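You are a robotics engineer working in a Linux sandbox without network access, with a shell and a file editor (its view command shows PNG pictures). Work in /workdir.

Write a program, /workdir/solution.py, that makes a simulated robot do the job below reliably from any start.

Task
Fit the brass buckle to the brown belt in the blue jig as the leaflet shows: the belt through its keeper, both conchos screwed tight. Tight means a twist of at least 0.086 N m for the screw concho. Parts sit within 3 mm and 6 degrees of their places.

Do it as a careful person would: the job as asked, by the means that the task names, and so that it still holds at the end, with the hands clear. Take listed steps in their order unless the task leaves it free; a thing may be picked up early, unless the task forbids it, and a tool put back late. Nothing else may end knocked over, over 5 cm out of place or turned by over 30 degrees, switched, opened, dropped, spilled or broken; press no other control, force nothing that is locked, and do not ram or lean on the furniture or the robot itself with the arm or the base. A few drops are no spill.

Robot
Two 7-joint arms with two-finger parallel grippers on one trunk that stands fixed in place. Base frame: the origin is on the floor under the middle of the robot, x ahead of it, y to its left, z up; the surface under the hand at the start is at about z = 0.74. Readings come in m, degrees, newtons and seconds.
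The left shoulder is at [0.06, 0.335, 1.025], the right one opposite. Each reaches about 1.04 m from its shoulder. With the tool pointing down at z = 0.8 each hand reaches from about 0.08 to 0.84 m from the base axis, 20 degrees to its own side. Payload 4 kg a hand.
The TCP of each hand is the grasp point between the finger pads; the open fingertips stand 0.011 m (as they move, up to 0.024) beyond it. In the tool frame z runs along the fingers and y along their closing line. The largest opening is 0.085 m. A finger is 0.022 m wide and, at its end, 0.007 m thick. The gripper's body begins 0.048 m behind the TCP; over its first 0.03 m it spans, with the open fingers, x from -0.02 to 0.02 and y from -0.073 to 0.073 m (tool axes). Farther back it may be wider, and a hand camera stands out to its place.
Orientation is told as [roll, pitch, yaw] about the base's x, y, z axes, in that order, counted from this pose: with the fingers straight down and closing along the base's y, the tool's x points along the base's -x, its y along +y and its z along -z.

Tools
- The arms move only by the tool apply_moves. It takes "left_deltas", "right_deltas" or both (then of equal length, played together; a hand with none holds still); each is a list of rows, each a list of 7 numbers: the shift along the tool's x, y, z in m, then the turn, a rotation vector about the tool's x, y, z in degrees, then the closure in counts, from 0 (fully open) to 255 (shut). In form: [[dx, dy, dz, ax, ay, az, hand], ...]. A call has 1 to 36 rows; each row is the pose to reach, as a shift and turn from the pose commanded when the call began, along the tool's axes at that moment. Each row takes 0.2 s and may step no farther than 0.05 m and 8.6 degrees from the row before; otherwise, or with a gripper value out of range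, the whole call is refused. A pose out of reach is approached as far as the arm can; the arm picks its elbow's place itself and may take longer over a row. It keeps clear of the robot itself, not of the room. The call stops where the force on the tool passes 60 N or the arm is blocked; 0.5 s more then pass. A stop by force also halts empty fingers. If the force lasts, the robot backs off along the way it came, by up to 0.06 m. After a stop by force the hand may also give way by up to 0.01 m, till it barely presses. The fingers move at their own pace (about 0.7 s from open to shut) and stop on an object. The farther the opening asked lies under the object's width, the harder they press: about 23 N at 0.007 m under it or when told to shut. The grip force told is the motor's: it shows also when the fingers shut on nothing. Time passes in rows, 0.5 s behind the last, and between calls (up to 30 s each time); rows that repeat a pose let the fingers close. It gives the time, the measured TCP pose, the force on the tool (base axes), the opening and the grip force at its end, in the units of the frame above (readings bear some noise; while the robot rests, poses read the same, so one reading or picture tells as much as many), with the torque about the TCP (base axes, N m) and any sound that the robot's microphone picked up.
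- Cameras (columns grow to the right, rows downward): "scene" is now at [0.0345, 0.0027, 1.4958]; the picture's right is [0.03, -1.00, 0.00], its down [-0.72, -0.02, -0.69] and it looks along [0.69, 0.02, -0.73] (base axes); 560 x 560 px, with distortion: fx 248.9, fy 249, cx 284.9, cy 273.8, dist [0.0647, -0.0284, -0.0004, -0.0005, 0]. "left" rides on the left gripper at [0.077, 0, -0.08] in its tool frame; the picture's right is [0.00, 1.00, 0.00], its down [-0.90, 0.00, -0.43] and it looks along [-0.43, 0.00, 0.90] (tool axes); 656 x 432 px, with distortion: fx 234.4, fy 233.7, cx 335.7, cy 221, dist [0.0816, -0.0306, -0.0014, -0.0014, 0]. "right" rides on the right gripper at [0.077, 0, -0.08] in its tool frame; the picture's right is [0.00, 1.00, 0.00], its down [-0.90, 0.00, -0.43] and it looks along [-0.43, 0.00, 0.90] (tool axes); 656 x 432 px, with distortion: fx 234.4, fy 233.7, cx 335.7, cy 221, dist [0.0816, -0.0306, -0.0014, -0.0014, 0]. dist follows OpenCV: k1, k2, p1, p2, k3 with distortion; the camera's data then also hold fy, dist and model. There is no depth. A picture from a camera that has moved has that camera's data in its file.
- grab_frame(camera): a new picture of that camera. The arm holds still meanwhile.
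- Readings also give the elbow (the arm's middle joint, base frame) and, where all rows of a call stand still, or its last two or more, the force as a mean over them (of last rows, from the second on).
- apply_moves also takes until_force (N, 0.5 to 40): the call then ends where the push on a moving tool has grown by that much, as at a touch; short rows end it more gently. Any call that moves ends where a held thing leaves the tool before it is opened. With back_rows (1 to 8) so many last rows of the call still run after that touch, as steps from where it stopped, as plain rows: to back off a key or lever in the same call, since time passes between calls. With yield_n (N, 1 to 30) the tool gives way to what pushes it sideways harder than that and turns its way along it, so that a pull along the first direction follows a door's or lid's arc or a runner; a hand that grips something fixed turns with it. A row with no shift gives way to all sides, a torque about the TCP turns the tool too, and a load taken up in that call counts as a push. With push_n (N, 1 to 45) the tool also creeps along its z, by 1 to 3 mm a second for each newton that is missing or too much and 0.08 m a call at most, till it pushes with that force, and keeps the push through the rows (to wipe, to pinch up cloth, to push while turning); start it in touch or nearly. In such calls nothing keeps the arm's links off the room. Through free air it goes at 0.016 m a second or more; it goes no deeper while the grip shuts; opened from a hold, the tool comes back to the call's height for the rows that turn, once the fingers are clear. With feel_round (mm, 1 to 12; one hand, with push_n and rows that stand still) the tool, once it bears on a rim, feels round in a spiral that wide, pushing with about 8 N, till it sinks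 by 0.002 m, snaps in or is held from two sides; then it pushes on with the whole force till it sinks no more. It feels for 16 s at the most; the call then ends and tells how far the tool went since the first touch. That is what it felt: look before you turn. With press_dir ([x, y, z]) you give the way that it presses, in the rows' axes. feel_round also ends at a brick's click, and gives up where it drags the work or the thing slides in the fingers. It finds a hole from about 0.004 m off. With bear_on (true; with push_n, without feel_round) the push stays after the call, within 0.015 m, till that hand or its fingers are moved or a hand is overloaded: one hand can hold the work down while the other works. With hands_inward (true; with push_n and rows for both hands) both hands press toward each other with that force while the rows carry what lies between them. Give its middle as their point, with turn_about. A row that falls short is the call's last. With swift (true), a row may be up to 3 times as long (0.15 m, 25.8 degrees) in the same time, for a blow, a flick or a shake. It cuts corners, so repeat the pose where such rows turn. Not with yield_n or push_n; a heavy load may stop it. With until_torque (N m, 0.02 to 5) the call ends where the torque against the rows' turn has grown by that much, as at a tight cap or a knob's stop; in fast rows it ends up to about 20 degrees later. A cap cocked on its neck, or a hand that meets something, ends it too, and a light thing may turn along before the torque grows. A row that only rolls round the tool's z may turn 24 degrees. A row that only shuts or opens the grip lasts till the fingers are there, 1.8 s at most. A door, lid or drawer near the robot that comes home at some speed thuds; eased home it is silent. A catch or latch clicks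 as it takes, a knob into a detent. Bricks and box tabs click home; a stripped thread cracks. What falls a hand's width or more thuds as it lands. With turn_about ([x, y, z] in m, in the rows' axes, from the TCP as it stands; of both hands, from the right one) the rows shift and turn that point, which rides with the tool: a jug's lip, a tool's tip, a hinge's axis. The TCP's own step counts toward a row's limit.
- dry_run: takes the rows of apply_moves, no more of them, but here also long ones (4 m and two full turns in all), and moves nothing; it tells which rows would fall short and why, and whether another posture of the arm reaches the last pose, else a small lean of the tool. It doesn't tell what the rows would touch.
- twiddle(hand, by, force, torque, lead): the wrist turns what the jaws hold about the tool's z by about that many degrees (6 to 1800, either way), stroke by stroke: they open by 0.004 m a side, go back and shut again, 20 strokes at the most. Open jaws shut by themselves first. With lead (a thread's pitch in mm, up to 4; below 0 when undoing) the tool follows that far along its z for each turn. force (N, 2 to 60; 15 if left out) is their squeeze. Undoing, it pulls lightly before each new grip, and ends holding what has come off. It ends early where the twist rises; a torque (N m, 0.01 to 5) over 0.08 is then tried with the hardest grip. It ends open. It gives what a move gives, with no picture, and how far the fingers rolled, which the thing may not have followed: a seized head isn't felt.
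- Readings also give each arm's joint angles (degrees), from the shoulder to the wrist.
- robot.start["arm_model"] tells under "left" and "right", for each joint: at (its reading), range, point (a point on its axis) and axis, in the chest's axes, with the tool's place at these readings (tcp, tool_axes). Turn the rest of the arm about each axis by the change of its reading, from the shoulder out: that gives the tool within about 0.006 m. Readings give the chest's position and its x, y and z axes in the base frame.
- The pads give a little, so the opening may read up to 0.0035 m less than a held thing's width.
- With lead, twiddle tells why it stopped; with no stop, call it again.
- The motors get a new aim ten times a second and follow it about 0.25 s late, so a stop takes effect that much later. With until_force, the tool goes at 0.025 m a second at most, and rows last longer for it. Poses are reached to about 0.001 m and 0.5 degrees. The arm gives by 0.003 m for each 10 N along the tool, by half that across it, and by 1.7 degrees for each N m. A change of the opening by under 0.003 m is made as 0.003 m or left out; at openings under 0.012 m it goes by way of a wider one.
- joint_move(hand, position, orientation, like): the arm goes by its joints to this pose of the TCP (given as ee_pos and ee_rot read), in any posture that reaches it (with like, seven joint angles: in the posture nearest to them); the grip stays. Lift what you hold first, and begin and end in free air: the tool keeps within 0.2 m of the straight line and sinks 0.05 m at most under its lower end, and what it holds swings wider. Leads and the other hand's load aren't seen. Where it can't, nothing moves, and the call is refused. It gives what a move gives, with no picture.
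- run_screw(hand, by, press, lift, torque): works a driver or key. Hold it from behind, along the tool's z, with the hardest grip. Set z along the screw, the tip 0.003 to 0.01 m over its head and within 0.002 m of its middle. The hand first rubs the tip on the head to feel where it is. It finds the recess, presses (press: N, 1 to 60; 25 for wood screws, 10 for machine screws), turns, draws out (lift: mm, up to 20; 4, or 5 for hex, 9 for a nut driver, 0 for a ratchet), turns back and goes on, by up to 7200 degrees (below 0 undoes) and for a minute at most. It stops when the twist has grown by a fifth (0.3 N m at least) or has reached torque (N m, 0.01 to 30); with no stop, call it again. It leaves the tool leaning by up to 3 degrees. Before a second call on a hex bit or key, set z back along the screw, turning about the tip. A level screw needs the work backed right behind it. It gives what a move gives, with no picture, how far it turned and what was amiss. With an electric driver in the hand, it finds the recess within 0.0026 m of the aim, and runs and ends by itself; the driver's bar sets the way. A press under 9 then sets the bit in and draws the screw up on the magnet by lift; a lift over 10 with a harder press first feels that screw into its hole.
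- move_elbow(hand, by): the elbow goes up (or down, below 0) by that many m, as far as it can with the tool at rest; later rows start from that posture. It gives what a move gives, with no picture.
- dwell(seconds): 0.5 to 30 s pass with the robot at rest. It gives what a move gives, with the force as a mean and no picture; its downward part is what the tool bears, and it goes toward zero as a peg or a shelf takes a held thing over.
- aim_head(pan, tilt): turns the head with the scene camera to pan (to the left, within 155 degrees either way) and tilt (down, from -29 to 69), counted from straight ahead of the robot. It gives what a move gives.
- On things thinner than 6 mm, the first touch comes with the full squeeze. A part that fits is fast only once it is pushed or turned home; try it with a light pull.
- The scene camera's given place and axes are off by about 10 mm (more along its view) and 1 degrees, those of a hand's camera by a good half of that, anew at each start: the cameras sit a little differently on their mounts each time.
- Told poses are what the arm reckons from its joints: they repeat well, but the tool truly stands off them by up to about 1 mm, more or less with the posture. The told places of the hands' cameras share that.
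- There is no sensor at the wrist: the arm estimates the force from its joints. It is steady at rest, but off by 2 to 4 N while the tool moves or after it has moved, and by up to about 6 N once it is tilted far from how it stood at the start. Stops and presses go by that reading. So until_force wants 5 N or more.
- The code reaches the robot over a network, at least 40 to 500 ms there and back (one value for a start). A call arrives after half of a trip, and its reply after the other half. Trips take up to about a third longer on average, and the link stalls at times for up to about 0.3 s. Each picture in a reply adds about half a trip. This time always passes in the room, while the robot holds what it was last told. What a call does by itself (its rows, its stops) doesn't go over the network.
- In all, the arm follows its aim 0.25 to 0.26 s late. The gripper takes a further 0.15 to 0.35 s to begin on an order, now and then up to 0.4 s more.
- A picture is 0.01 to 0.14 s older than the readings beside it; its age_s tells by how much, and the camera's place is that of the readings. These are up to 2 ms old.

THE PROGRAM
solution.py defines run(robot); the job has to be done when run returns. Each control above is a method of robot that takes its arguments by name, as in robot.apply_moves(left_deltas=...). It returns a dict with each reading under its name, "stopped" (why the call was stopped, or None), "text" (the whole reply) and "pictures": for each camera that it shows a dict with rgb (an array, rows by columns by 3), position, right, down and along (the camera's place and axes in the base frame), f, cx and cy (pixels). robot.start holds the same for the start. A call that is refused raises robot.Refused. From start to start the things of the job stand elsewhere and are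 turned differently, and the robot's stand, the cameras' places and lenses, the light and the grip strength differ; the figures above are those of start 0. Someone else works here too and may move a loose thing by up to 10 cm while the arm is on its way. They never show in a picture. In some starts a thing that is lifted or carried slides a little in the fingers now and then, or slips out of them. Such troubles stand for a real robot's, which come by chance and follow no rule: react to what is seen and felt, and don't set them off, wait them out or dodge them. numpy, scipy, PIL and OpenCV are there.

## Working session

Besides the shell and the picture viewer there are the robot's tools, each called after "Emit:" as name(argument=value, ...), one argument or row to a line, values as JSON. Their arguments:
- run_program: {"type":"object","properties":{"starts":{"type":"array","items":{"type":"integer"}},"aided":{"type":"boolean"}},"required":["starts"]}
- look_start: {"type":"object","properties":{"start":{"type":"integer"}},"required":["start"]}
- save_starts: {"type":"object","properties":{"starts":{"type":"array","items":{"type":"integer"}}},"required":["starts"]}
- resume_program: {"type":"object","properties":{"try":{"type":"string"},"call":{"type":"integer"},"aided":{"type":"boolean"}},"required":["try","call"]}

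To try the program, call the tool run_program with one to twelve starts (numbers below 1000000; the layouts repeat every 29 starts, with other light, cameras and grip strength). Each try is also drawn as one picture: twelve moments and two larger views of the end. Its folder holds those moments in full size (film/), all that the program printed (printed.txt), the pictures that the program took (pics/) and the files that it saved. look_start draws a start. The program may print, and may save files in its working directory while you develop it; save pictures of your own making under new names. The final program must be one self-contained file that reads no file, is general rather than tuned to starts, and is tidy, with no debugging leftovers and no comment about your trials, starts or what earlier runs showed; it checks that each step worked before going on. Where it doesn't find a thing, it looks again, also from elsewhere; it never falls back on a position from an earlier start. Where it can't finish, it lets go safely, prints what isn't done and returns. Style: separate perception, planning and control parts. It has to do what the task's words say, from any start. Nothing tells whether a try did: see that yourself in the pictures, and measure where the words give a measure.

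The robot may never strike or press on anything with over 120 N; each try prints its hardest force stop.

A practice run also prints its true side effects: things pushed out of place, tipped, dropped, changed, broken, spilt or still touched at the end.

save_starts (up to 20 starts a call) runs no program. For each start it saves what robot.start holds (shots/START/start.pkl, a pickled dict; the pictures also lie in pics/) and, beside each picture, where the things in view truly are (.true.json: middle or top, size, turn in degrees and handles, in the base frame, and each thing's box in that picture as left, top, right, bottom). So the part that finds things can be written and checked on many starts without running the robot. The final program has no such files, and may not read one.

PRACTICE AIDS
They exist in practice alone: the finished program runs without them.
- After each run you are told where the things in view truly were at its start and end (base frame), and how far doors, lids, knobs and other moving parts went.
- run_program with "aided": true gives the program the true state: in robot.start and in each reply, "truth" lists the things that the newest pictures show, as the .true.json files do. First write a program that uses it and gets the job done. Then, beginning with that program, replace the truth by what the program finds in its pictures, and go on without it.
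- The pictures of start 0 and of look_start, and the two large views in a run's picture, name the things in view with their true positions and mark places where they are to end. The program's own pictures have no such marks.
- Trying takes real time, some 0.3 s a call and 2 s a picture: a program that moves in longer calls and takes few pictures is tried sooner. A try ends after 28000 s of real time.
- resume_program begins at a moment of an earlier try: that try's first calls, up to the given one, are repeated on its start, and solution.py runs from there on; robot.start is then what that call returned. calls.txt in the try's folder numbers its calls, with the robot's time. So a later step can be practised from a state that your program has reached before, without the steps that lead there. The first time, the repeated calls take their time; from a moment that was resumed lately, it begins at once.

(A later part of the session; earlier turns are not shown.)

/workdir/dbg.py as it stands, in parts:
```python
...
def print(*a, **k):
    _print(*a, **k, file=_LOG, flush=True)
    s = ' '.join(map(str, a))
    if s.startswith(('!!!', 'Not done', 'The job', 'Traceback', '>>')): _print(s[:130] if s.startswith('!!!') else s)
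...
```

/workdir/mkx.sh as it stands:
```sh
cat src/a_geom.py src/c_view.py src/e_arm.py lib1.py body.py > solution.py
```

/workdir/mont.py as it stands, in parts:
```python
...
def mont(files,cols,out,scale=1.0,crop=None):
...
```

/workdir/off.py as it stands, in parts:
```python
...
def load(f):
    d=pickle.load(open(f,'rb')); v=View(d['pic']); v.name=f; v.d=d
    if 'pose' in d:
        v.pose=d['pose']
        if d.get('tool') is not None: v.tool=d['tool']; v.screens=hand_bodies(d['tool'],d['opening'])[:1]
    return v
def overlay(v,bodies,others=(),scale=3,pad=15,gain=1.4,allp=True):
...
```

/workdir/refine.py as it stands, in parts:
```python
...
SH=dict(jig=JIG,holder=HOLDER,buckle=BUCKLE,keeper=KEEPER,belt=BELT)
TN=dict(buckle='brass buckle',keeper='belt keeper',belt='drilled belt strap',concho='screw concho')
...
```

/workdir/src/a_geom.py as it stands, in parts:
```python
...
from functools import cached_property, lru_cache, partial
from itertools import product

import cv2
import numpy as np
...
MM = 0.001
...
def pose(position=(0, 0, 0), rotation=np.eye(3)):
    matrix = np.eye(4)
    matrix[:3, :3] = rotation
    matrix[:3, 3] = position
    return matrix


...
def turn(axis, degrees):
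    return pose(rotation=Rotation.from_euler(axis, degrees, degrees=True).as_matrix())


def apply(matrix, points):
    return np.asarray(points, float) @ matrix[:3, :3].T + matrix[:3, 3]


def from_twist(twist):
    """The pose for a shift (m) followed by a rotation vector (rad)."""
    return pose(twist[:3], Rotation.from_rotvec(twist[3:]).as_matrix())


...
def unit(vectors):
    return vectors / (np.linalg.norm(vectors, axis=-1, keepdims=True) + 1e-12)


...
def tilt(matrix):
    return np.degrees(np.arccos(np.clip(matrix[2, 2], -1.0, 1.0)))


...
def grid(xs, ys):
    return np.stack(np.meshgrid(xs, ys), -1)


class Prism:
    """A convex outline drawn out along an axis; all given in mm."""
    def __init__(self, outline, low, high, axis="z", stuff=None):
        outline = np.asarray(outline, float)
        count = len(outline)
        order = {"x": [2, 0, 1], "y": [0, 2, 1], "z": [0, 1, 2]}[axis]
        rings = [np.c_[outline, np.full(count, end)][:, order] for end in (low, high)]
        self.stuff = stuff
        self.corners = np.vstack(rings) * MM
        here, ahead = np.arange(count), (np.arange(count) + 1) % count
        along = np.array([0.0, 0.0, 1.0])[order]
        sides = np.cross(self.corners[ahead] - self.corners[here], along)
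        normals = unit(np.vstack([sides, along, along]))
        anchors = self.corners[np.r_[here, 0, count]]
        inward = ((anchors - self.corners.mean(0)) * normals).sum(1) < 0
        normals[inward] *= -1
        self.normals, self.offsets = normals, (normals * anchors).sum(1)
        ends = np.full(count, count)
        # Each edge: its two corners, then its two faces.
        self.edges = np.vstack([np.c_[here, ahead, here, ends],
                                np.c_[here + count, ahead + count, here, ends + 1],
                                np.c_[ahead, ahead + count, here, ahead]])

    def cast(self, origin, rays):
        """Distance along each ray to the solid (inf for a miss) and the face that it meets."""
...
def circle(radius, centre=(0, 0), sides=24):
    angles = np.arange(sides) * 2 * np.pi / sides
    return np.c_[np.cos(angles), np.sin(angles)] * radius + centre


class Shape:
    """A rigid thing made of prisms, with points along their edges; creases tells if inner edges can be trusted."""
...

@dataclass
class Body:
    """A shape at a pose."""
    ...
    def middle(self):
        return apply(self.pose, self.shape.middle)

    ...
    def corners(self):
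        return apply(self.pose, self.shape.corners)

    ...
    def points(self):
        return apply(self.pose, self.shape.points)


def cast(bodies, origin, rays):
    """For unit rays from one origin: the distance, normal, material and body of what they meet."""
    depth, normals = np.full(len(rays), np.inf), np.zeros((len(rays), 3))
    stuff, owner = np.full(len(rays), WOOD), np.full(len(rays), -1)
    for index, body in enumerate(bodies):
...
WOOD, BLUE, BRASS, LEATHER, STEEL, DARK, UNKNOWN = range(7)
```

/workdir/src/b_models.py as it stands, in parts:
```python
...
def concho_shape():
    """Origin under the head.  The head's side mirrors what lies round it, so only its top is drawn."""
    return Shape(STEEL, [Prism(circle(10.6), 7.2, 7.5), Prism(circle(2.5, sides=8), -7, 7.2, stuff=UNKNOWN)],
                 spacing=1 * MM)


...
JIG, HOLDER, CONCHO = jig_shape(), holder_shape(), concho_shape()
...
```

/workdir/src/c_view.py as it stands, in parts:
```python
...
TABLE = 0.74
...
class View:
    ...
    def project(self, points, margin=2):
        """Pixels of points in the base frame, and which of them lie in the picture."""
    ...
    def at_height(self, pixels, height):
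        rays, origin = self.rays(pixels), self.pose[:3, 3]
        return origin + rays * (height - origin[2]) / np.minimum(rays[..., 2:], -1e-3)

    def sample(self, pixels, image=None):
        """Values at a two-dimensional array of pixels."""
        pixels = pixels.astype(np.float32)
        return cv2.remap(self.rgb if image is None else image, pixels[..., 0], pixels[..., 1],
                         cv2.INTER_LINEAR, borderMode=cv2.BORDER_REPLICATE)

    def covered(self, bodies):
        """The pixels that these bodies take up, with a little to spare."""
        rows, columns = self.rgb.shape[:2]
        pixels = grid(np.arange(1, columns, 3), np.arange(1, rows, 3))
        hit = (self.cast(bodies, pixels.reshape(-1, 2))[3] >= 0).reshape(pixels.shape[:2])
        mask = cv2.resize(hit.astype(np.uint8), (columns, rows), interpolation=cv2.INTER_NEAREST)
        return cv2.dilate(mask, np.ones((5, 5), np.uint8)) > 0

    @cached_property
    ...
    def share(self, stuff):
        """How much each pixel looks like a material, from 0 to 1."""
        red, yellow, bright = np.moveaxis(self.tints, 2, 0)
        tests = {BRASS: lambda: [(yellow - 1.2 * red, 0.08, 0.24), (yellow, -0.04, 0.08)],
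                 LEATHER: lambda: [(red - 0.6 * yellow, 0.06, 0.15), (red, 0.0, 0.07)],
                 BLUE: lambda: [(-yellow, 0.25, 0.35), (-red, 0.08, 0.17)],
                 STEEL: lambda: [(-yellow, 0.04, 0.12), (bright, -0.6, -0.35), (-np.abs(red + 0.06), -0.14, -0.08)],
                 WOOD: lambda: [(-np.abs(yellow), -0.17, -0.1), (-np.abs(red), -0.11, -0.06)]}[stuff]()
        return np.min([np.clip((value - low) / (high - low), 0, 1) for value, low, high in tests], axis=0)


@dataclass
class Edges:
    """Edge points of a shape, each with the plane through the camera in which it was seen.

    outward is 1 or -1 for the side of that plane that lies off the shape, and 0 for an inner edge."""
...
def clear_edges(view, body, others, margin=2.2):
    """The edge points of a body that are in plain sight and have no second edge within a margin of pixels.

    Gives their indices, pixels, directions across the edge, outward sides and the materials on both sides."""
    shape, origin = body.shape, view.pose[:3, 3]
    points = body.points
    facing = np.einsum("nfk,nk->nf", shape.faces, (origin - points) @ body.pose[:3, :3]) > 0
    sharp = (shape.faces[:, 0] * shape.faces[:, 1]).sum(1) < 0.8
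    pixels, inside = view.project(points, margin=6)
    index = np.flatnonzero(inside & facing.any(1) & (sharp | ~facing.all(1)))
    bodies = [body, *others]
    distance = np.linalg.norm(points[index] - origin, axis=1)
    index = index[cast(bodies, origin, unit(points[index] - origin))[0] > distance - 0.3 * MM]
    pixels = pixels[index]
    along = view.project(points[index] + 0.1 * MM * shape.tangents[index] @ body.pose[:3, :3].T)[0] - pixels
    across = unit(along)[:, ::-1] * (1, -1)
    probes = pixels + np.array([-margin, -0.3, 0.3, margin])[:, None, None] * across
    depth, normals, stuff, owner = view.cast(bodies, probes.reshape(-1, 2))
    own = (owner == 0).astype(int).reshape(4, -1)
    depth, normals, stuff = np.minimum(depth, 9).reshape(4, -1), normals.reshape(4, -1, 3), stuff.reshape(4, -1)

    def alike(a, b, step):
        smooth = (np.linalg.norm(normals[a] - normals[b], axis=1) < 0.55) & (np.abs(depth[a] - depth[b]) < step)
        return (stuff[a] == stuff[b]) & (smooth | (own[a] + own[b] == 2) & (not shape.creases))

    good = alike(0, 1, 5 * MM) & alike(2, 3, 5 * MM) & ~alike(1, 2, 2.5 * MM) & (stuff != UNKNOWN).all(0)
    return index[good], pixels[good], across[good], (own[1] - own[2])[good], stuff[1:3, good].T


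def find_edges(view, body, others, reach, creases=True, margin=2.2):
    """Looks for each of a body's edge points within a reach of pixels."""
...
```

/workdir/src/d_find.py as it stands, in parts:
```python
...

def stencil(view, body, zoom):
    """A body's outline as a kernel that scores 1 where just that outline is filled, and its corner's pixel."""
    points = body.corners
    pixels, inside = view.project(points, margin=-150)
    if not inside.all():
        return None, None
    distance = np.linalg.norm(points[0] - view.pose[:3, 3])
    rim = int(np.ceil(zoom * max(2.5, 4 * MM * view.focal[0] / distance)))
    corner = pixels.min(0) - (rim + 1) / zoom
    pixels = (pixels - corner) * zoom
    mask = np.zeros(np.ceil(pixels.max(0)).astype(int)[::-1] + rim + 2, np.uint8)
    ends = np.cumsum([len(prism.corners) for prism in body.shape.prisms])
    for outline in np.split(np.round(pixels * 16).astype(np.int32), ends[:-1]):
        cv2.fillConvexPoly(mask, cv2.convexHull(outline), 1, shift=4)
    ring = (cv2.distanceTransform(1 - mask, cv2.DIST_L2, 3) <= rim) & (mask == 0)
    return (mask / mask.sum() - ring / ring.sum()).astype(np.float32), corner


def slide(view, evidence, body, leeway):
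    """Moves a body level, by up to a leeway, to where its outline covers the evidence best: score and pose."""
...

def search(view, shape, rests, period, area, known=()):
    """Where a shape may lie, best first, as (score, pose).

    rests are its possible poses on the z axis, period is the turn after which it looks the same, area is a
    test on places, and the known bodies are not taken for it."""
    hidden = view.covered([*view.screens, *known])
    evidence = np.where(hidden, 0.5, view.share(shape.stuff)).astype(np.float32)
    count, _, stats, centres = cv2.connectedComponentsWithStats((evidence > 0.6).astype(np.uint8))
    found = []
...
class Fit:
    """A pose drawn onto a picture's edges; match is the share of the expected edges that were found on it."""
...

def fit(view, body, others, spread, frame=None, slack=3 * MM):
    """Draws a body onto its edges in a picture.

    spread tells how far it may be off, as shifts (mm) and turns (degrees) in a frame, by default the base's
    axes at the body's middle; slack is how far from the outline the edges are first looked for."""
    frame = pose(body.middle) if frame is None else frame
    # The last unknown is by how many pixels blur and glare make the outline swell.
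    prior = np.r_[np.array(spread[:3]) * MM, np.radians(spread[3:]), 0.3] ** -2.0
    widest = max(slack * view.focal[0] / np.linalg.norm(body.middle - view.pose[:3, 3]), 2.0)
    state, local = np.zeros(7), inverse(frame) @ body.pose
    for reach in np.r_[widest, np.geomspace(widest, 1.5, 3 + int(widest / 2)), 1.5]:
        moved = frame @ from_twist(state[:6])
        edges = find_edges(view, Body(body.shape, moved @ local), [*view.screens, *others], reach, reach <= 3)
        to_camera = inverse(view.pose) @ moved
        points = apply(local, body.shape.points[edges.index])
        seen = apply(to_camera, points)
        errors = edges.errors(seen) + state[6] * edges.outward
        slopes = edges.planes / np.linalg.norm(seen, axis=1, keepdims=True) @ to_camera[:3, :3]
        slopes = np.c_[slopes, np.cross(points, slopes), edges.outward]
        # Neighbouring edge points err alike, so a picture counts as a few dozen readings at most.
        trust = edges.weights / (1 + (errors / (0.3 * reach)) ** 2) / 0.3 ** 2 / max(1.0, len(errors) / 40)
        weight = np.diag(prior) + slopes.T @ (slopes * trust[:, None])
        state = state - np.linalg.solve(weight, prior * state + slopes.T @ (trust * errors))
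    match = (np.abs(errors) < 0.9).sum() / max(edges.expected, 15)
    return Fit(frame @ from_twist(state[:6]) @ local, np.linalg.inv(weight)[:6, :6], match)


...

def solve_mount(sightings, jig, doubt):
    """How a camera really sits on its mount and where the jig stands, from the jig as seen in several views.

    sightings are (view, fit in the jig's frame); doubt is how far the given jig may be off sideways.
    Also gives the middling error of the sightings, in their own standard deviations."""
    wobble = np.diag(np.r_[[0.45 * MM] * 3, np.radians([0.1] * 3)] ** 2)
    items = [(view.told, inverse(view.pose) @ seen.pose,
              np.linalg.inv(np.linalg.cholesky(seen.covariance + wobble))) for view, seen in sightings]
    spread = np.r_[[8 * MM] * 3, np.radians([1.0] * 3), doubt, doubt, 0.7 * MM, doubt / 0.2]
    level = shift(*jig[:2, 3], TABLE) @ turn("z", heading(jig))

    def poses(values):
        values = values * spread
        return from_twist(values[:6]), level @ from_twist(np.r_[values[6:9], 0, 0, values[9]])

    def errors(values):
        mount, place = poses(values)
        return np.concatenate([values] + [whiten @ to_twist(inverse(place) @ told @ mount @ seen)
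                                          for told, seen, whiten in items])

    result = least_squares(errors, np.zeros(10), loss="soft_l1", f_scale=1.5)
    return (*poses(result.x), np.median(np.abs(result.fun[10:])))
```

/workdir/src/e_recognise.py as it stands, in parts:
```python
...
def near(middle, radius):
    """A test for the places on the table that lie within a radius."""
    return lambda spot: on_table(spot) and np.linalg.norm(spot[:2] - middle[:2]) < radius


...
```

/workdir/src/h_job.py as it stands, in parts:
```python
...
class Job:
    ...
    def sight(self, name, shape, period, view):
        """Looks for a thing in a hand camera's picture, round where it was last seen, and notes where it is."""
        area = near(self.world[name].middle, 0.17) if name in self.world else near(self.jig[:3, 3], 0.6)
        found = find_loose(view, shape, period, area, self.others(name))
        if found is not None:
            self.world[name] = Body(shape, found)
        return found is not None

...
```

View /workdir/v/m.png

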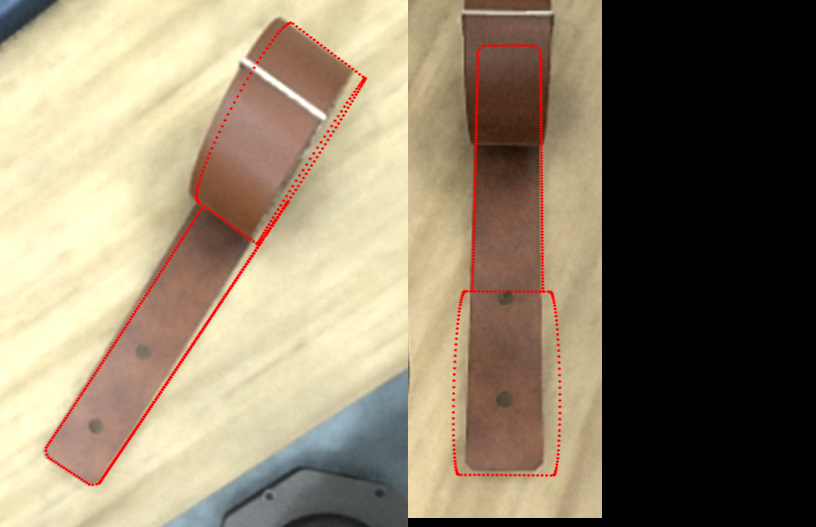

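```bash
cd /workdir && cp -r src old/src_020 && python3 - <<'E'
def sub(f,a,b,n=1):
    s=open(f).read(); assert s.count(a)>=1,(f,a); open(f,'w').write(s.replace(a,b) if n==0 else s.replace(a,b,n))
sub('src/b_models.py','''    """Origin under the head.  The head's side mirrors what lies round it, so only its top is drawn."""
    return Shape(STEEL, [Prism(circle(10.6), 7.2, 7.5), Prism(circle(2.5, sides=8), -7, 7.2, stuff=UNKNOWN)],
                 spacing=1 * MM)
''','''    """Origin under the head, whose side mirrors the table."""
    head = [Prism(circle(10.6), 7.48, 7.5), Prism(circle(10.65), 0.02, 7.48, stuff=WOOD), Prism(circle(10.6), 0, 0.02)]
    dome = [Prism(circle(6, sides=12), 7.5, 9.3), Prism(circle(2, sides=8), 9.3, 10.6)]
    return Shape(STEEL, [*head, *dome, Prism(circle(2.5, sides=8), -7, 0, stuff=UNKNOWN)], 1 * MM, creases=False)
''')
sub('src/c_view.py','''    def covered(self, bodies):
        """The pixels that these bodies take up, with a little to spare."""
        rows, columns = self.rgb.shape[:2]
        pixels = grid(np.arange(1, columns, 3), np.arange(1, rows, 3))
        hit = (self.cast(bodies, pixels.reshape(-1, 2))[3] >= 0).reshape(pixels.shape[:2])
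        mask = cv2.resize(hit.astype(np.uint8), (columns, rows), interpolation=cv2.INTER_NEAREST)
        return cv2.dilate(mask, np.ones((5, 5), np.uint8)) > 0
''','''    def covered(self, bodies, material=None):
        """The pixels that these bodies take up, or those of their parts of one material, with a little to spare."""
        rows, columns = self.rgb.shape[:2]
        pixels = grid(np.arange(1, columns, 3), np.arange(1, rows, 3))
        _, _, stuff, owner = self.cast(bodies, pixels.reshape(-1, 2))
        hit = (owner >= 0 if material is None else stuff == material).reshape(pixels.shape[:2])
        mask = cv2.resize(hit.astype(np.uint8), (columns, rows), interpolation=cv2.INTER_NEAREST)
        return cv2.dilate(mask, np.ones((5, 5), np.uint8)) > 0
''')
sub('src/c_view.py','''        return np.min([np.clip((value - low) / (high - low), 0, 1) for value, low, high in tests], axis=0)
''','''        return np.min([np.clip((value - low) / (high - low), 0, 1) for value, low, high in tests], axis=0)

    def evidence(self, stuff, known=(), hidden=()):
        """The share of a material, left undecided on known bodies of it, on hidden ones and on the robot."""
        undecided = self.covered(known, stuff) | self.covered([*self.screens, *hidden])
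        return np.where(undecided, 0.5, self.share(stuff)).astype(np.float32)
''')
sub('src/c_view.py','''    own = (owner == 0).astype(int).reshape(4, -1)
''','''    own = ((owner == 0) & (stuff != WOOD)).astype(int).reshape(4, -1)
''')
sub('src/c_view.py','''    good = alike(0, 1, 5 * MM) & alike(2, 3, 5 * MM) & ~alike(1, 2, 2.5 * MM) & (stuff != UNKNOWN).all(0)
''','''    good = alike(0, 1, 5 * MM) & alike(2, 3, 5 * MM) & ~alike(1, 2, 2.5 * MM) & (stuff != UNKNOWN).all(0)
    good &= own[1] + own[2] > 0
''')
sub('src/c_view.py','''        return (stuff[a] == stuff[b]) & (smooth | (own[a] + own[b] == 2) & (not shape.creases))
''','''        return (stuff[a] == stuff[b]) & (smooth | (stuff[a] == WOOD) | (own[a] + own[b] == 2) & (not shape.creases))
''')
f='src/d_find.py'
sub(f,'''    mask = np.zeros(np.ceil(pixels.max(0)).astype(int)[::-1] + rim + 2, np.uint8)
    ends = np.cumsum([len(prism.corners) for prism in body.shape.prisms])
    for outline in np.split(np.round(pixels * 16).astype(np.int32), ends[:-1]):
        cv2.fillConvexPoly(mask, cv2.convexHull(outline), 1, shift=4)
    ring = (cv2.distanceTransform(1 - mask, cv2.DIST_L2, 3) <= rim) & (mask == 0)
    return (mask / mask.sum() - ring / ring.sum()).astype(np.float32), corner
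''','''    canvas = np.zeros(np.ceil(pixels.max(0)).astype(int)[::-1] + rim + 2, np.uint8)
    outlines = np.split(np.round(pixels * 16).astype(np.int32), np.cumsum([len(prism.corners) for prism in prisms]))
    for index in np.argsort(-np.linalg.norm([prism.middle - camera for prism in prisms], axis=1)):
        cv2.fillConvexPoly(canvas, cv2.convexHull(outlines[index]), 1 + (prisms[index].stuff != body.shape.stuff),
                           shift=4)
    filled = canvas == 1
    ring = (cv2.distanceTransform(np.uint8(canvas == 0), cv2.DIST_L2, 3) <= rim) & (canvas == 0)
    return (filled / max(filled.sum(), 0.4 * (canvas > 0).sum()) - ring / ring.sum()).astype(np.float32), corner
''')
sub(f,'''    points = body.corners
    pixels, inside = view.project(points, margin=-150)
    if not inside.all():
        return None, None
    distance = np.linalg.norm(points[0] - view.pose[:3, 3])
    rim = int(np.ceil(zoom * max(2.5, 4 * MM * view.focal[0] / distance)))
''','''    pixels, inside = view.project(body.corners, margin=-150)
    if not inside.all():
        return None, None
    prisms, camera = body.shape.prisms, apply(inverse(body.pose), view.pose[:3, 3])
    rim = int(np.ceil(zoom * max(2.5, 4 * MM * view.focal[0] / np.linalg.norm(camera))))
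''')
sub('src/a_geom.py','''        self.corners = np.vstack(rings) * MM
''','''        self.corners = np.vstack(rings) * MM
        self.middle = self.corners.mean(0)
''')
sub('src/a_geom.py','anchors - self.corners.mean(0)','anchors - self.middle')
sub('src/a_geom.py','''        return apply(self.pose, self.shape.points)

''','''        return apply(self.pose, self.shape.points)

    def turned(self, rotation):
        """The body turned about its middle."""
        return Body(self.shape, pose(self.middle) @ rotation @ pose(-self.middle) @ self.pose)

''')
s=open(f).read()
a=s.index('def search('); b=s.index('@dataclass\nclass Fit')
s=s[:a]+'''def blobs(view, evidence, shape, height, area):
    """The patches of evidence that may be a shape, if it lies at a height: their places and lengths."""
    count, _, stats, centres = cv2.connectedComponentsWithStats((evidence > 0.6).astype(np.uint8))
    for index in range(1, count):
        spot = view.at_height(centres[index], height)
        pixel = np.linalg.norm(spot - view.pose[:3, 3]) / view.focal[0]
        extent = stats[index, 2:4].max() * pixel
        if area(spot) and 0.45 * shape.radius < extent < 0.6 and stats[index, 4] >= 5:
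            yield spot, extent


def search(view, evidence, shape, period, area):
    """Where a shape may lie flat on the table, best first, as (score, pose).

    period is the turn after which it looks the same, and area is a test on places."""
    found = []
    for spot, extent in blobs(view, evidence, shape, TABLE + shape.middle[2], area):
        start = Body(shape, pose(spot - shape.middle))
        leeway = min(max(0.5 * shape.radius, 0.5 * extent), 0.1)
        best = max((slide(view, evidence, start.turned(turn("z", angle)), leeway) for angle in range(0, period, 12)),
                   key=score_of)
        for step in (4.0, 1.3) if best[0] > 0.25 else ():
            best = max((slide(view, evidence, Body(shape, best[1]).turned(turn("z", side * step)), 0.15 * shape.radius)
                        for side in range(-2, 3)), key=score_of)
        found.append(best)
    return sorted(found, key=score_of, reverse=True)


def place(views, evidences, body, leeway):
    """Slides a body onto the evidence in several views and puts it where the lines of sight meet: score and pose."""
    scores, poses = zip(*(slide(view, evidence, body, leeway) for view, evidence in zip(views, evidences)))
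    scores, origins = np.maximum(scores, 0.01), np.array([view.pose[:3, 3] for view in views])
    rays = unit(np.array([apply(where, body.shape.middle) for where in poses]) - origins)
    across, weights = np.eye(3) - rays[:, :, None] * rays[:, None], scores ** 2
    for _ in range(3):
        pull = across * weights[:, None, None] + 1e-6 * np.eye(3)
        point = np.linalg.solve(pull.sum(0), np.einsum("nij,nj->i", pull, origins))
        misses = np.linalg.norm(np.einsum("nij,nj->ni", across, point - origins), axis=1)
        agreement = 1 / (1 + (misses / (3 * MM + 0.05 * body.shape.radius)) ** 2)
        weights = (scores * agreement) ** 2
    return np.mean(scores * agreement), pose(point - body.middle) @ body.pose


def search_tumbled(views, evidences, shape, spot, attitudes):
    """How a shape may lie near a spot, best first, as (score, pose), starting from some attitudes."""
    start = Body(shape, pose(spot - shape.middle))
    trials = [place(views, evidences, start.turned(attitude), 12 * MM + 0.5 * shape.radius) for attitude in attitudes]
    found = []
    for best in sorted(trials, key=score_of, reverse=True)[:8]:
        for step in (12, 12, 6, 6, 3, 3) if best[0] > 0.1 else ():
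            for axis in "zxy":
                best = max((place(views, evidences, Body(shape, best[1] @ pose(shape.middle) @ turn(axis, side * step)
                                                         @ pose(-shape.middle)), 3 * MM + 0.1 * shape.radius)
                            for side in (-1, 0, 1)), key=score_of)
        found.append(best)
    return sorted(found, key=score_of, reverse=True)


'''+s[b:]
s=s.replace('''def stencil(view''','''score_of = itemgetter(0)


def stencil(view''',1)
a=s.index('def fit('); b=s.index('def solve_mount')
s=s[:a]+'''def fit(views, body, others, spread, frame=None, slack=3 * MM):
    """Draws a body onto its edges in some pictures.

    spread tells how far it may be off, as shifts (mm) and turns (degrees) in a frame, by default the base's
    axes at the body's middle; slack is how far from the outline the edges are first looked for."""
    frame = pose(body.middle) if frame is None else frame
    # The last unknown is by how many pixels blur and glare make the outline swell.
    prior = np.r_[np.array(spread[:3]) * MM, np.radians(spread[3:]), 0.3] ** -2.0
    widest = max(slack * views[0].focal[0] / np.linalg.norm(body.middle - views[0].pose[:3, 3]), 2.0)
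    state, local = np.zeros(7), inverse(frame) @ body.pose
    for reach in np.r_[widest, np.geomspace(widest, 1.5, 3 + int(widest / 2)), 1.5]:
        moved = frame @ from_twist(state[:6])
        weight, pull, matched, expected = np.diag(prior), prior * state, 0, 0
        for view in views:
            edges = find_edges(view, Body(body.shape, moved @ local), [*view.screens, *others], reach, reach <= 3)
            to_camera = inverse(view.pose) @ moved
            points = apply(local, body.shape.points[edges.index])
            seen = apply(to_camera, points)
            errors = edges.errors(seen) + state[6] * edges.outward
            slopes = edges.planes / np.linalg.norm(seen, axis=1, keepdims=True) @ to_camera[:3, :3]
            slopes = np.c_[slopes, np.cross(points, slopes), edges.outward]
            # Neighbouring edge points err alike, so a picture counts as a few dozen readings at most.
            trust = edges.weights / (1 + (errors / (0.3 * reach)) ** 2) / 0.3 ** 2 / max(1.0, len(errors) / 40)
            weight, pull = weight + slopes.T @ (slopes * trust[:, None]), pull + slopes.T @ (trust * errors)
            matched, expected = matched + (np.abs(errors) < 0.9).sum(), expected + edges.expected
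        state = state - np.linalg.solve(weight, pull)
    return Fit(frame @ from_twist(state[:6]) @ local, np.linalg.inv(weight)[:6, :6], matched / max(expected, 15))


def filling(views, body, others):
    """The share of a body's visible outline that has its material's colour; 0 if hardly any is in sight."""
    shares = []
    for view in views:
        pixels, inside = view.project(body.points)
        if inside.sum() >= 10:
            pixels = grid(*np.linspace(pixels[inside].min(0), pixels[inside].max(0), 70).T)
            _, _, stuff, owner = view.cast([body, *view.screens, *others], pixels.reshape(-1, 2))
            own = (owner == 0) & (stuff == body.shape.stuff)
            shares.extend(view.sample(pixels, view.share(body.shape.stuff)).ravel()[own])
    return float(np.mean(shares)) if len(shares) > 30 else 0.0


'''+s[b:]
open(f,'w').write(s)
sub('src/a_geom.py','from itertools import product\n','from itertools import product\nfrom operator import itemgetter\n')
E
cat > drops.py <<'E'
"the recorded drops"
from refine import *
import re
def drops(runs=('021','022')):
    for r in runs:
        for d in sorted(glob.glob(f'runs/{r}_*')):
            for l in open(d+'/log.txt'):
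                m=re.match(r'>> DROP (.*?) (\[.*?\]) (.*)',l)
                if m and m[3]!='None':
                    name={v:k for k,v in TN.items()}[m[1]]
                    yield d[5:],name,[f'{d}/v{n:03d}.pkl' for n in eval(m[2])],eval(m[3])
E
cat > t10.py <<'E'
from drops import *
from multiprocessing import Pool
SH['concho']=CONCHO
def att(yaws,first,second,order): return [turn('z',y)@turn(order[0],a)@turn(order[1],b) for y in yaws for a in first for b in second]
ATT=dict(concho=att(range(0,360,30),(0,),(0,37,65,90,120,150,180),'xy'),keeper=att(range(0,180,20),(0,25,-25,55,-55),range(0,180,30),'xy'),
         buckle=att(range(0,360,15),(0,20,-20),(0,30,-30,180),'yx'),belt=att(range(0,360,12),(0,20,-20),(0,40,-40,90,-90),'yx'))
def one(a):
    d,name,fs,t=a; V=[load(f) for f in fs]; sh=SH[name]; t0=time.time()
    known=[Body(SH.get(k,CONCHO),P) for k,P in V[0].d['world'].items()]
    ev=[v.evidence(sh.stuff,known) for v in V]
    c=np.array(t[0]); B=list(blobs(V[0],ev[0],sh,TABLE+0.018,near(c,0.15)))
    if not B: return f'{d} {name} no blob',None
    spot=min(B,key=lambda b:np.linalg.norm(b[0]-c))[0]
    R=search_tumbled(V,ev,sh,spot,ATT[name]); t1=time.time()-t0
    out=[]
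    for s,P in R[:5]:
        F=fit(V,Body(sh,P),known,(3,3,3,6,6,6)); b=Body(sh,F.pose); out.append((s,F.match,filling(V,b,known),b))
    txt=f"{d} {name} blobs{len(B)} {t1:.0f}s true t{t[2]} z{t[3]} | "+' | '.join(f"s{s:.2f} m{m:.2f} t{tilt(b.pose):.0f} z{b.corners[:,2].min()*1000:.0f} d{np.linalg.norm((b.corners.min(0)+b.corners.max(0))/2-c)*1000:.0f}" for s,m,f,b in out[:4])
    best=max(out,key=lambda o:o[0]+o[1])[3]
    return txt,[cv2.resize(overlay(v,[best],known,scale=3,pad=12),(190,190)) for v in V[:4:1]]
if __name__=='__main__':
    A=[a for a in drops(sys.argv[2:] or ('022',)) if a[1]==sys.argv[1]]
    with Pool(4) as p: R=p.map(one,A)
    for t,_ in R: print(t)
    mont([i for _,ims in R if ims for i in (ims+[ims[0]*0])[:4]],8,'v/m.png')
E
nproc; export OMP_NUM_THREADS=1 OPENBLAS_NUM_THREADS=1; python3 t10.py concho 022 021
```

```text
2
022_start10 concho blobs18 19s true t180 z[0.74, 0.758] | s0.90 m0.99 t1 z737 d3 | s0.90 m0.99 t1 z737 d3 | s0.90 m0.99 t1 z737 d3 | s0.90 m0.99 t1 z737 d3
022_start10 concho blobs14 15s true t150 z[0.758, 0.785] | s0.88 m0.49 t152 z762 d1 | s0.88 m0.47 t28 z760 d2 | s0.88 m0.47 t28 z760 d2 | s0.88 m0.47 t27 z760 d2
022_start11 concho blobs9 17s true t114 z[0.735, 0.769] | s0.29 m0.53 t76 z741 d2 | s0.27 m0.66 t65 z738 d9 | s0.26 m0.56 t104 z741 d2 | s0.26 m0.35 t38 z738 d5
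022_start11 concho blobs11 15s true t0 z[0.764, 0.783] | s0.90 m0.68 t4 z764 d1 | s0.90 m0.68 t4 z764 d1 | s0.89 m0.68 t5 z764 d1 | s0.89 m0.68 t5 z764 d1
022_start12 concho blobs1 17s true t37 z[0.731, 0.765] | s0.90 m0.82 t35 z739 d2 | s0.90 m0.82 t35 z739 d2 | s0.90 m0.82 t34 z739 d2 | s0.90 m0.82 t35 z739 d2
022_start12 concho blobs7 18s true t37 z[0.757, 0.788] | s0.86 m0.44 t10 z763 d1 | s0.86 m0.44 t10 z763 d1 | s0.86 m0.51 t8 z763 d1 | s0.86 m0.51 t8 z763 d1
022_start15 concho blobs4 19s true t0 z[0.74, 0.758] | s0.93 m0.94 t1 z739 d1 | s0.93 m0.94 t1 z739 d1 | s0.92 m0.93 t1 z739 d1 | s0.92 m0.92 t1 z739 d1
022_start15 concho blobs17 11s true t90 z[0.74, 0.762] | s0.73 m0.55 t48 z740 d2 | s0.73 m0.56 t49 z740 d2 | s0.72 m0.56 t131 z740 d2 | s0.71 m0.24 t134 z742 d4
022_start16 concho blobs5 16s true t90 z[0.738, 0.764] | s0.83 m0.57 t71 z741 d3 | s0.83 m0.57 t72 z741 d3 | s0.81 m0.53 t109 z741 d2 | s0.75 m0.46 t135 z740 d1
022_start16 concho blobs19 16s true t180 z[0.764, 0.783] | s0.94 m0.67 t1 z761 d3 | s0.94 m0.67 t1 z761 d3 | s0.94 m0.68 t1 z761 d3 | s0.94 m0.69 t1 z761 d3
021_start5 concho blobs7 7s true t37 z[0.733, 0.764] | s0.92 m0.86 t35 z740 d2 | s0.92 m0.86 t35 z740 d2 | s0.92 m0.87 t34 z740 d2 | s0.92 m0.86 t145 z741 d3
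021_start5 concho blobs10 10s true t37 z[0.757, 0.788] | s0.91 m0.65 t37 z764 d2 | s0.91 m0.65 t37 z764 d2 | s0.90 m0.62 t16 z762 d2 | s0.90 m0.55 t20 z762 d2
021_start6 concho blobs12 9s true t37 z[0.756, 0.789] | s0.92 m0.77 t34 z763 d1 | s0.92 m0.77 t146 z765 d2 | s0.92 m0.78 t146 z765 d2 | s0.92 m0.76 t34 z763 d1
021_start7 concho blobs3 11s true t37 z[0.733, 0.763] | s0.88 m0.80 t36 z739 d1 | s0.88 m0.80 t35 z739 d1 | s0.87 m0.80 t144 z739 d1 | s0.87 m0.80 t144 z740 d1
021_start9 concho blobs4 9s true t180 z[0.74, 0.758] | s0.93 m1.00 t179 z740 d1 | s0.93 m1.00 t179 z740 d1 | s0.93 m1.00 t178 z740 d1 | s0.93 m1.00 t178 z740 d1
021_start9 concho blobs21 9s true t37 z[0.757, 0.788] | s0.89 m0.54 t14 z763 d0 | s0.88 m0.55 t15 z763 d0 | s0.88 m0.49 t16 z763 d0 | s0.88 m0.52 t15 z763 d0
```

View /workdir/v/m.png

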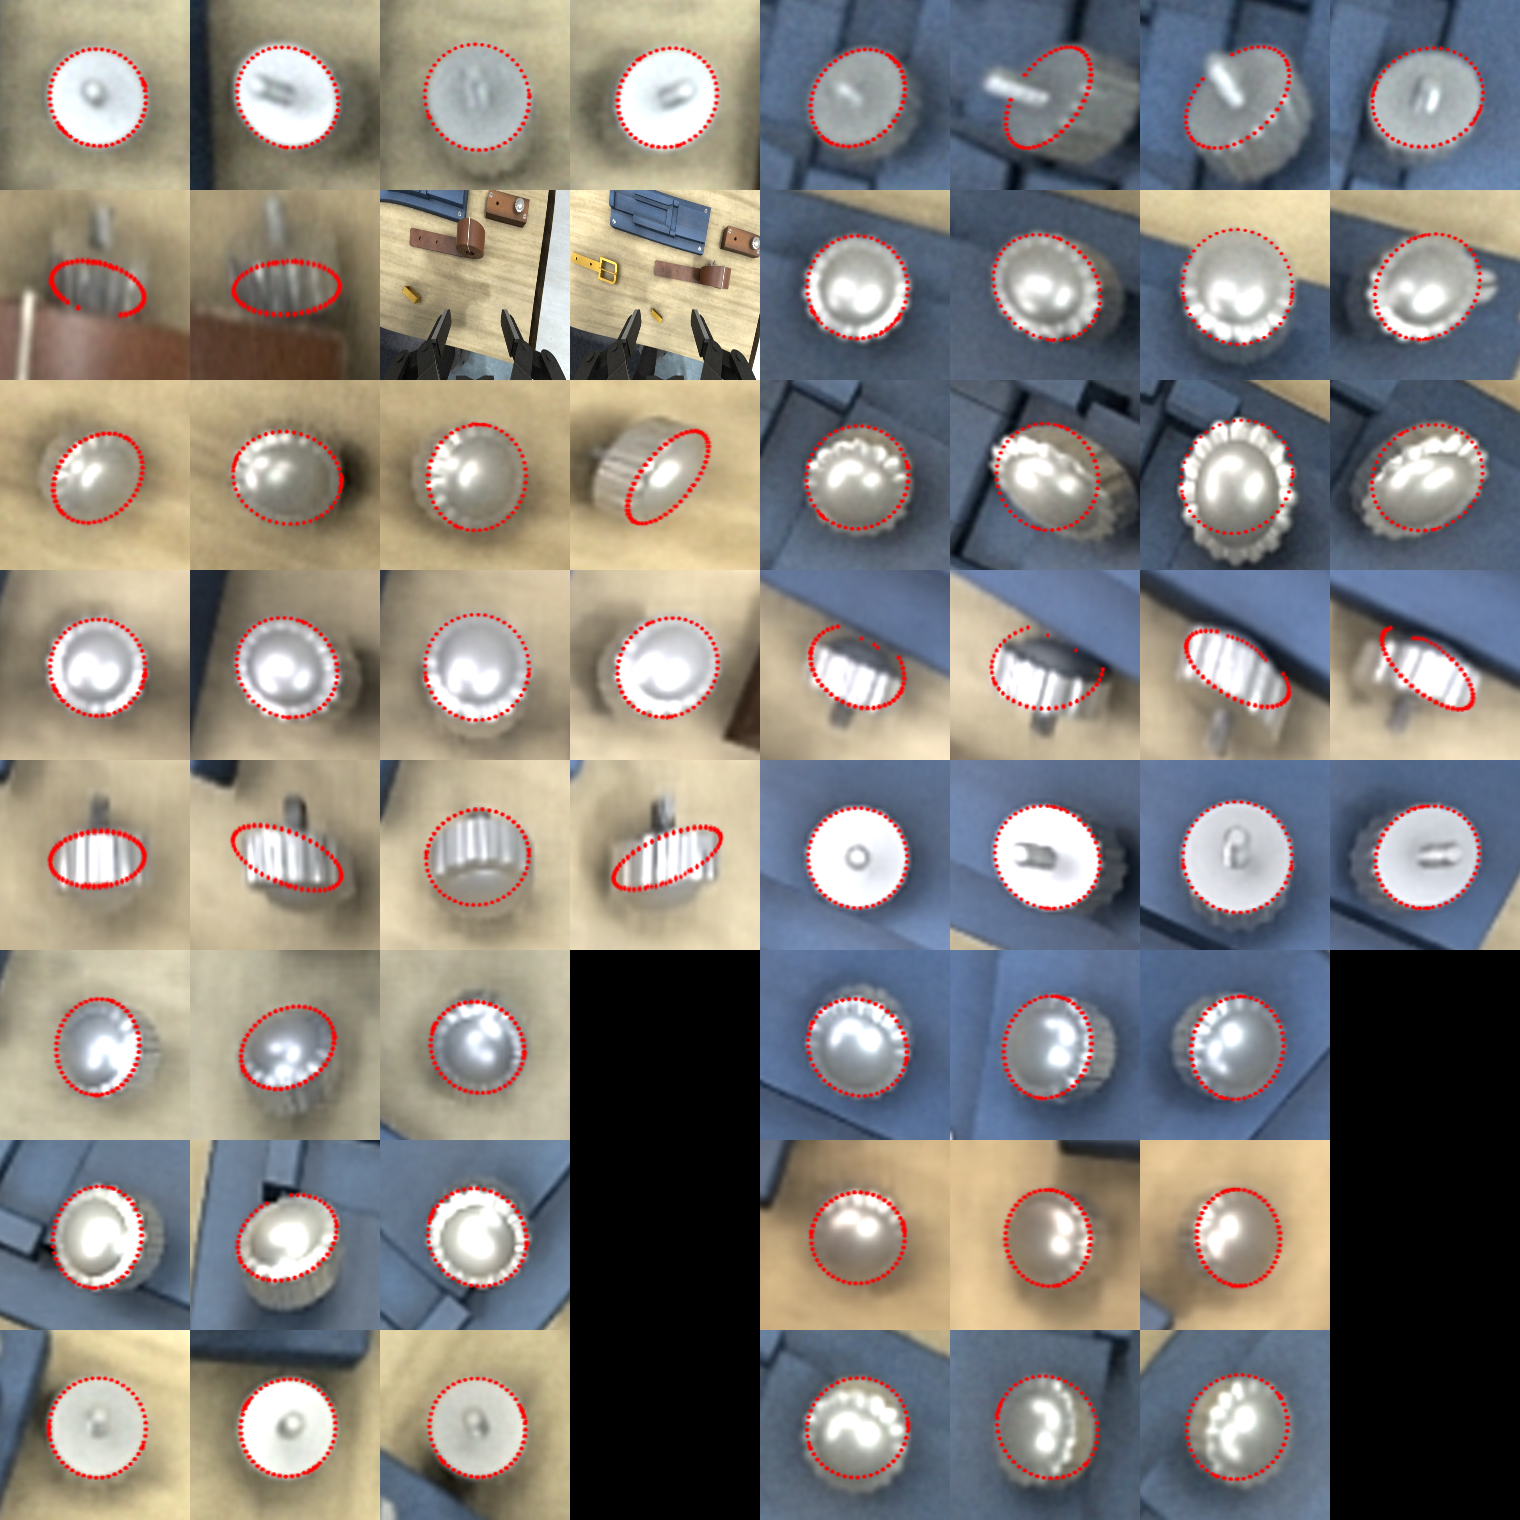

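```bash
cd /workdir && export OMP_NUM_THREADS=1 OPENBLAS_NUM_THREADS=1; sed -i 's/Pool(4)/Pool(2)/' t10.py; python3 t10.py keeper 022 021 | cut -c1-170; cp v/m.png v/k.png
```

```text
022_start10 keeper blobs1 7s true t172 z[0.76, 0.78] | s0.84 m0.74 t8 z760 d1 | s0.84 m0.74 t8 z760 d1 | s0.84 m0.74 t8 z760 d1 | s0.84 m0.74 t8 z760 d1
022_start11 keeper blobs3 8s true t0 z[0.74, 0.754] | s0.68 m0.88 t2 z740 d1 | s0.68 m0.88 t177 z740 d1 | s0.68 m0.87 t2 z740 d1 | s0.68 m0.88 t3 z740 d1
022_start12 keeper blobs1 8s true t0 z[0.767, 0.782] | s0.87 m0.78 t2 z767 d1 | s0.86 m0.78 t2 z767 d1 | s0.86 m0.78 t2 z767 d1 | s0.86 m0.78 t2 z767 d1
022_start15 keeper blobs1 6s true t90 z[0.74, 0.752] | s0.77 m0.67 t86 z738 d2 | s0.77 m0.69 t85 z738 d2 | s0.77 m0.69 t85 z738 d2 | s0.77 m0.69 t86 z738 d2
022_start16 keeper blobs1 8s true t6 z[0.766, 0.783] | s0.84 m0.76 t5 z767 d1 | s0.84 m0.78 t5 z767 d1 | s0.84 m0.78 t5 z767 d1 | s0.84 m0.77 t176 z767 d1
021_start5 keeper blobs1 6s true t5 z[0.764, 0.782] | s0.82 m0.81 t7 z765 d1 | s0.81 m0.80 t173 z765 d1 | s0.81 m0.81 t7 z765 d1 | s0.81 m0.78 t7 z765 d1
021_start7 keeper blobs1 4s true t0 z[0.767, 0.782] | s0.85 m0.79 t178 z766 d1 | s0.85 m0.79 t2 z766 d1 | s0.85 m0.79 t2 z766 d1 | s0.83 m0.70 t2 z766 d1
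021_start9 keeper blobs1 6s true t17 z[0.76, 0.786] | s0.86 m0.93 t16 z760 d1 | s0.85 m0.92 t164 z760 d1 | s0.85 m0.92 t17 z760 d1 | s0.85 m0.92 t18 z759 d1
```

View /workdir/v/k.png

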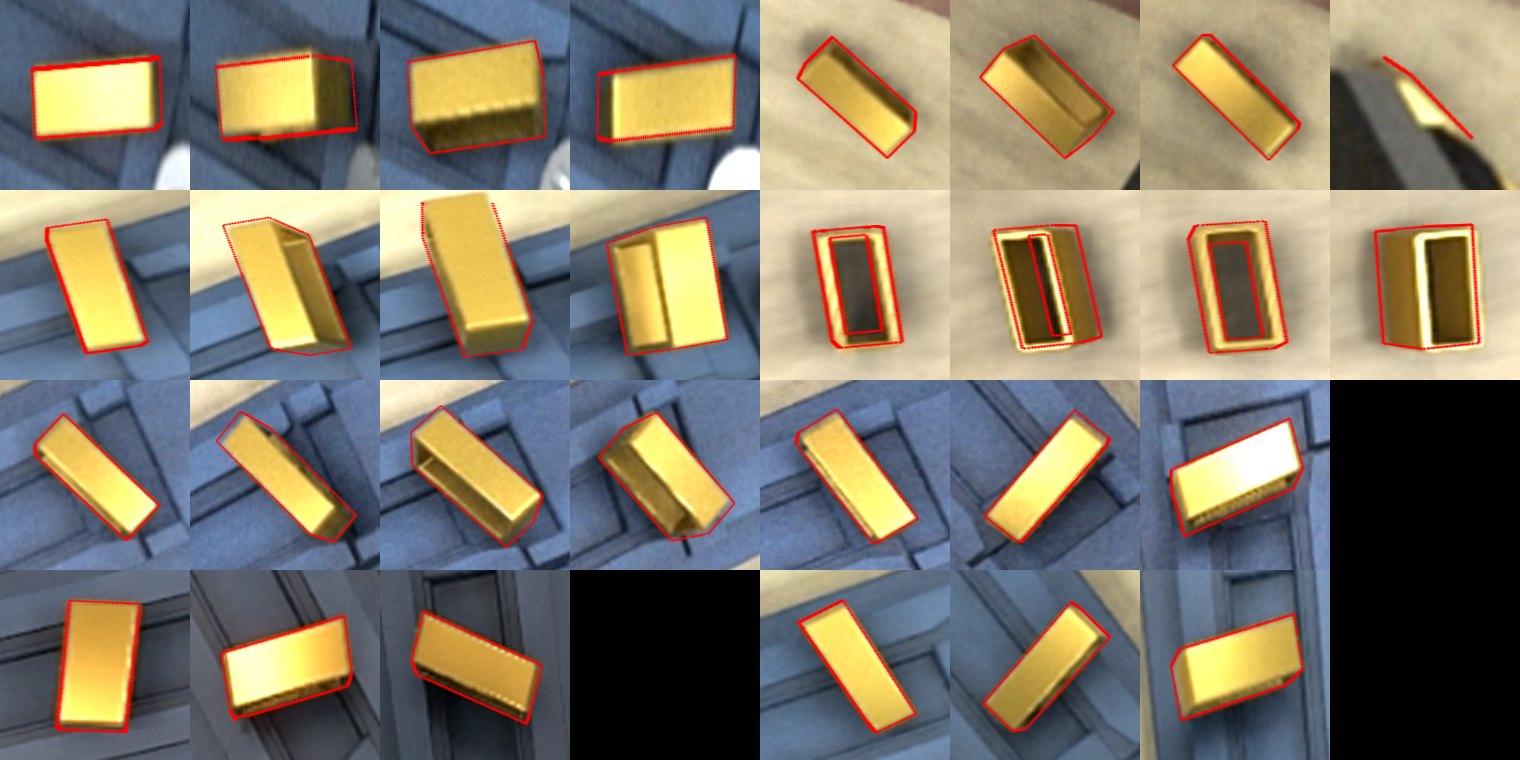

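```bash
cd /workdir && export OMP_NUM_THREADS=1 OPENBLAS_NUM_THREADS=1; python3 t10.py buckle 022 021 | cut -c1-170;  python3 t10.py belt 022 021 | cut -c1-170
```

```text
022_start10 buckle blobs1 6s true t13 z[0.739, 0.778] | s0.87 m0.80 t13 z740 d5 | s0.87 m0.80 t13 z740 d5 | s0.83 m0.80 t13 z740 d5 | s0.82 m0.80 t13 z740 d5
022_start11 buckle blobs1 6s true t12 z[0.74, 0.779] | s0.86 m0.73 t13 z740 d6 | s0.84 m0.73 t13 z740 d6 | s0.82 m0.72 t13 z739 d6 | s0.80 m0.67 t169 z737 d7
022_start12 buckle blobs1 7s true t13 z[0.74, 0.779] | s0.87 m0.78 t13 z740 d3 | s0.86 m0.77 t13 z740 d3 | s0.84 m0.78 t13 z740 d3 | s0.83 m0.77 t13 z740 d3
022_start15 buckle blobs2 7s true t12 z[0.739, 0.777] | s0.83 m0.72 t12 z740 d7 | s0.82 m0.71 t12 z740 d7 | s0.80 m0.72 t12 z740 d7 | s0.79 m0.71 t12 z740 d7
022_start16 buckle blobs1 7s true t0 z[0.74, 0.749] | s0.82 m0.73 t1 z739 d1 | s0.82 m0.73 t1 z739 d1 | s0.81 m0.74 t1 z739 d1 | s0.81 m0.75 t0 z740 d1
021_start5 buckle blobs1 5s true t22 z[0.735, 0.768] | s0.81 m0.90 t21 z740 d6 | s0.79 m0.89 t21 z740 d6 | s0.76 m0.90 t21 z740 d6 | s0.71 m0.91 t21 z740 d6
021_start6 buckle blobs1 4s true t1 z[0.754, 0.764] | s0.68 m0.70 t2 z752 d5 | s0.68 m0.64 t178 z749 d6 | s0.68 m0.65 t1 z753 d5 | s0.65 m0.60 t174 z749 d6
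021_start9 buckle blobs1 5s true t11 z[0.74, 0.776] | s0.88 m0.83 t11 z739 d7 | s0.86 m0.82 t11 z739 d7 | s0.84 m0.78 t170 z738 d8 | s0.83 m0.78 t170 z738 d8
022_start10 belt blobs1 7s true t90 z[0.74, 0.772] | s0.71 m0.68 t91 z740 d12 | s0.58 m0.23 t89 z739 d10 | s0.58 m0.21 t90 z732 d12 | s0.57 m0.24 t92 z739 d10
022_start11 belt blobs1 8s true t16 z[0.733, 0.85] | s0.54 m0.56 t13 z704 d36 | s0.51 m0.47 t7 z720 d28 | s0.51 m0.15 t75 z667 d58 | s0.46 m0.11 t83 z728 d53
022_start15 belt blobs1 7s true t94 z[0.738, 0.796] | s0.72 m0.82 t94 z740 d24 | s0.60 m0.26 t78 z659 d127 | s0.60 m0.27 t76 z665 d128 | s0.59 m0.24 t75 z646 d125
022_start16 belt blobs2 6s true t26 z[0.753, 0.9] | s0.43 m0.25 t22 z755 d27 | s0.40 m0.27 t39 z736 d35 | s0.34 m0.16 t31 z758 d39 | s0.33 m0.20 t17 z773 d11
021_start5 belt blobs2 5s true t7 z[0.737, 0.827] | s0.77 m0.52 t8 z739 d10 | s0.68 m0.25 t37 z705 d28 | s0.60 m0.30 t6 z740 d6 | s0.58 m0.15 t9 z707 d41
021_start6 belt blobs1 5s true t90 z[0.74, 0.772] | s0.65 m0.56 t91 z740 d12 | s0.65 m0.57 t91 z740 d12 | s0.56 m0.20 t88 z735 d20 | s0.56 m0.32 t95 z736 d40
021_start7 belt blobs1 5s true t111 z[0.717, 0.799] | s0.67 m0.29 t35 z704 d20 | s0.64 m0.14 t107 z660 d33 | s0.60 m0.07 t93 z696 d31 | s0.60 m0.21 t94 z705 d29
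021_start9 belt blobs1 5s true t90 z[0.74, 0.772] | s0.69 m0.68 t89 z738 d18 | s0.56 m0.26 t87 z729 d63 | s0.56 m0.28 t86 z736 d17 | s0.55 m0.21 t103 z729 d13
```

```bash
cd /workdir && cat > t11.py <<'E'
from drops import *
ims=[]
for d,name,fs,t in drops():
    if name=='belt' and d in('022_start11','022_start16','021_start7'):
        for f in fs[:3]:
            v=load(f); e=v.share(LEATHER)
            im=np.clip(v.rgb*1.3,0,255).astype(np.uint8)[:,:,::-1].copy()
            cs,_=cv2.findContours((e>0.5).astype(np.uint8),cv2.RETR_LIST,cv2.CHAIN_APPROX_NONE); cv2.drawContours(im,cs,-1,(0,255,0),1)
            ims.append(im)
mont(ims,3,'v/m.png',0.8)
E
python3 t11.py
```

```text
(no output)
```

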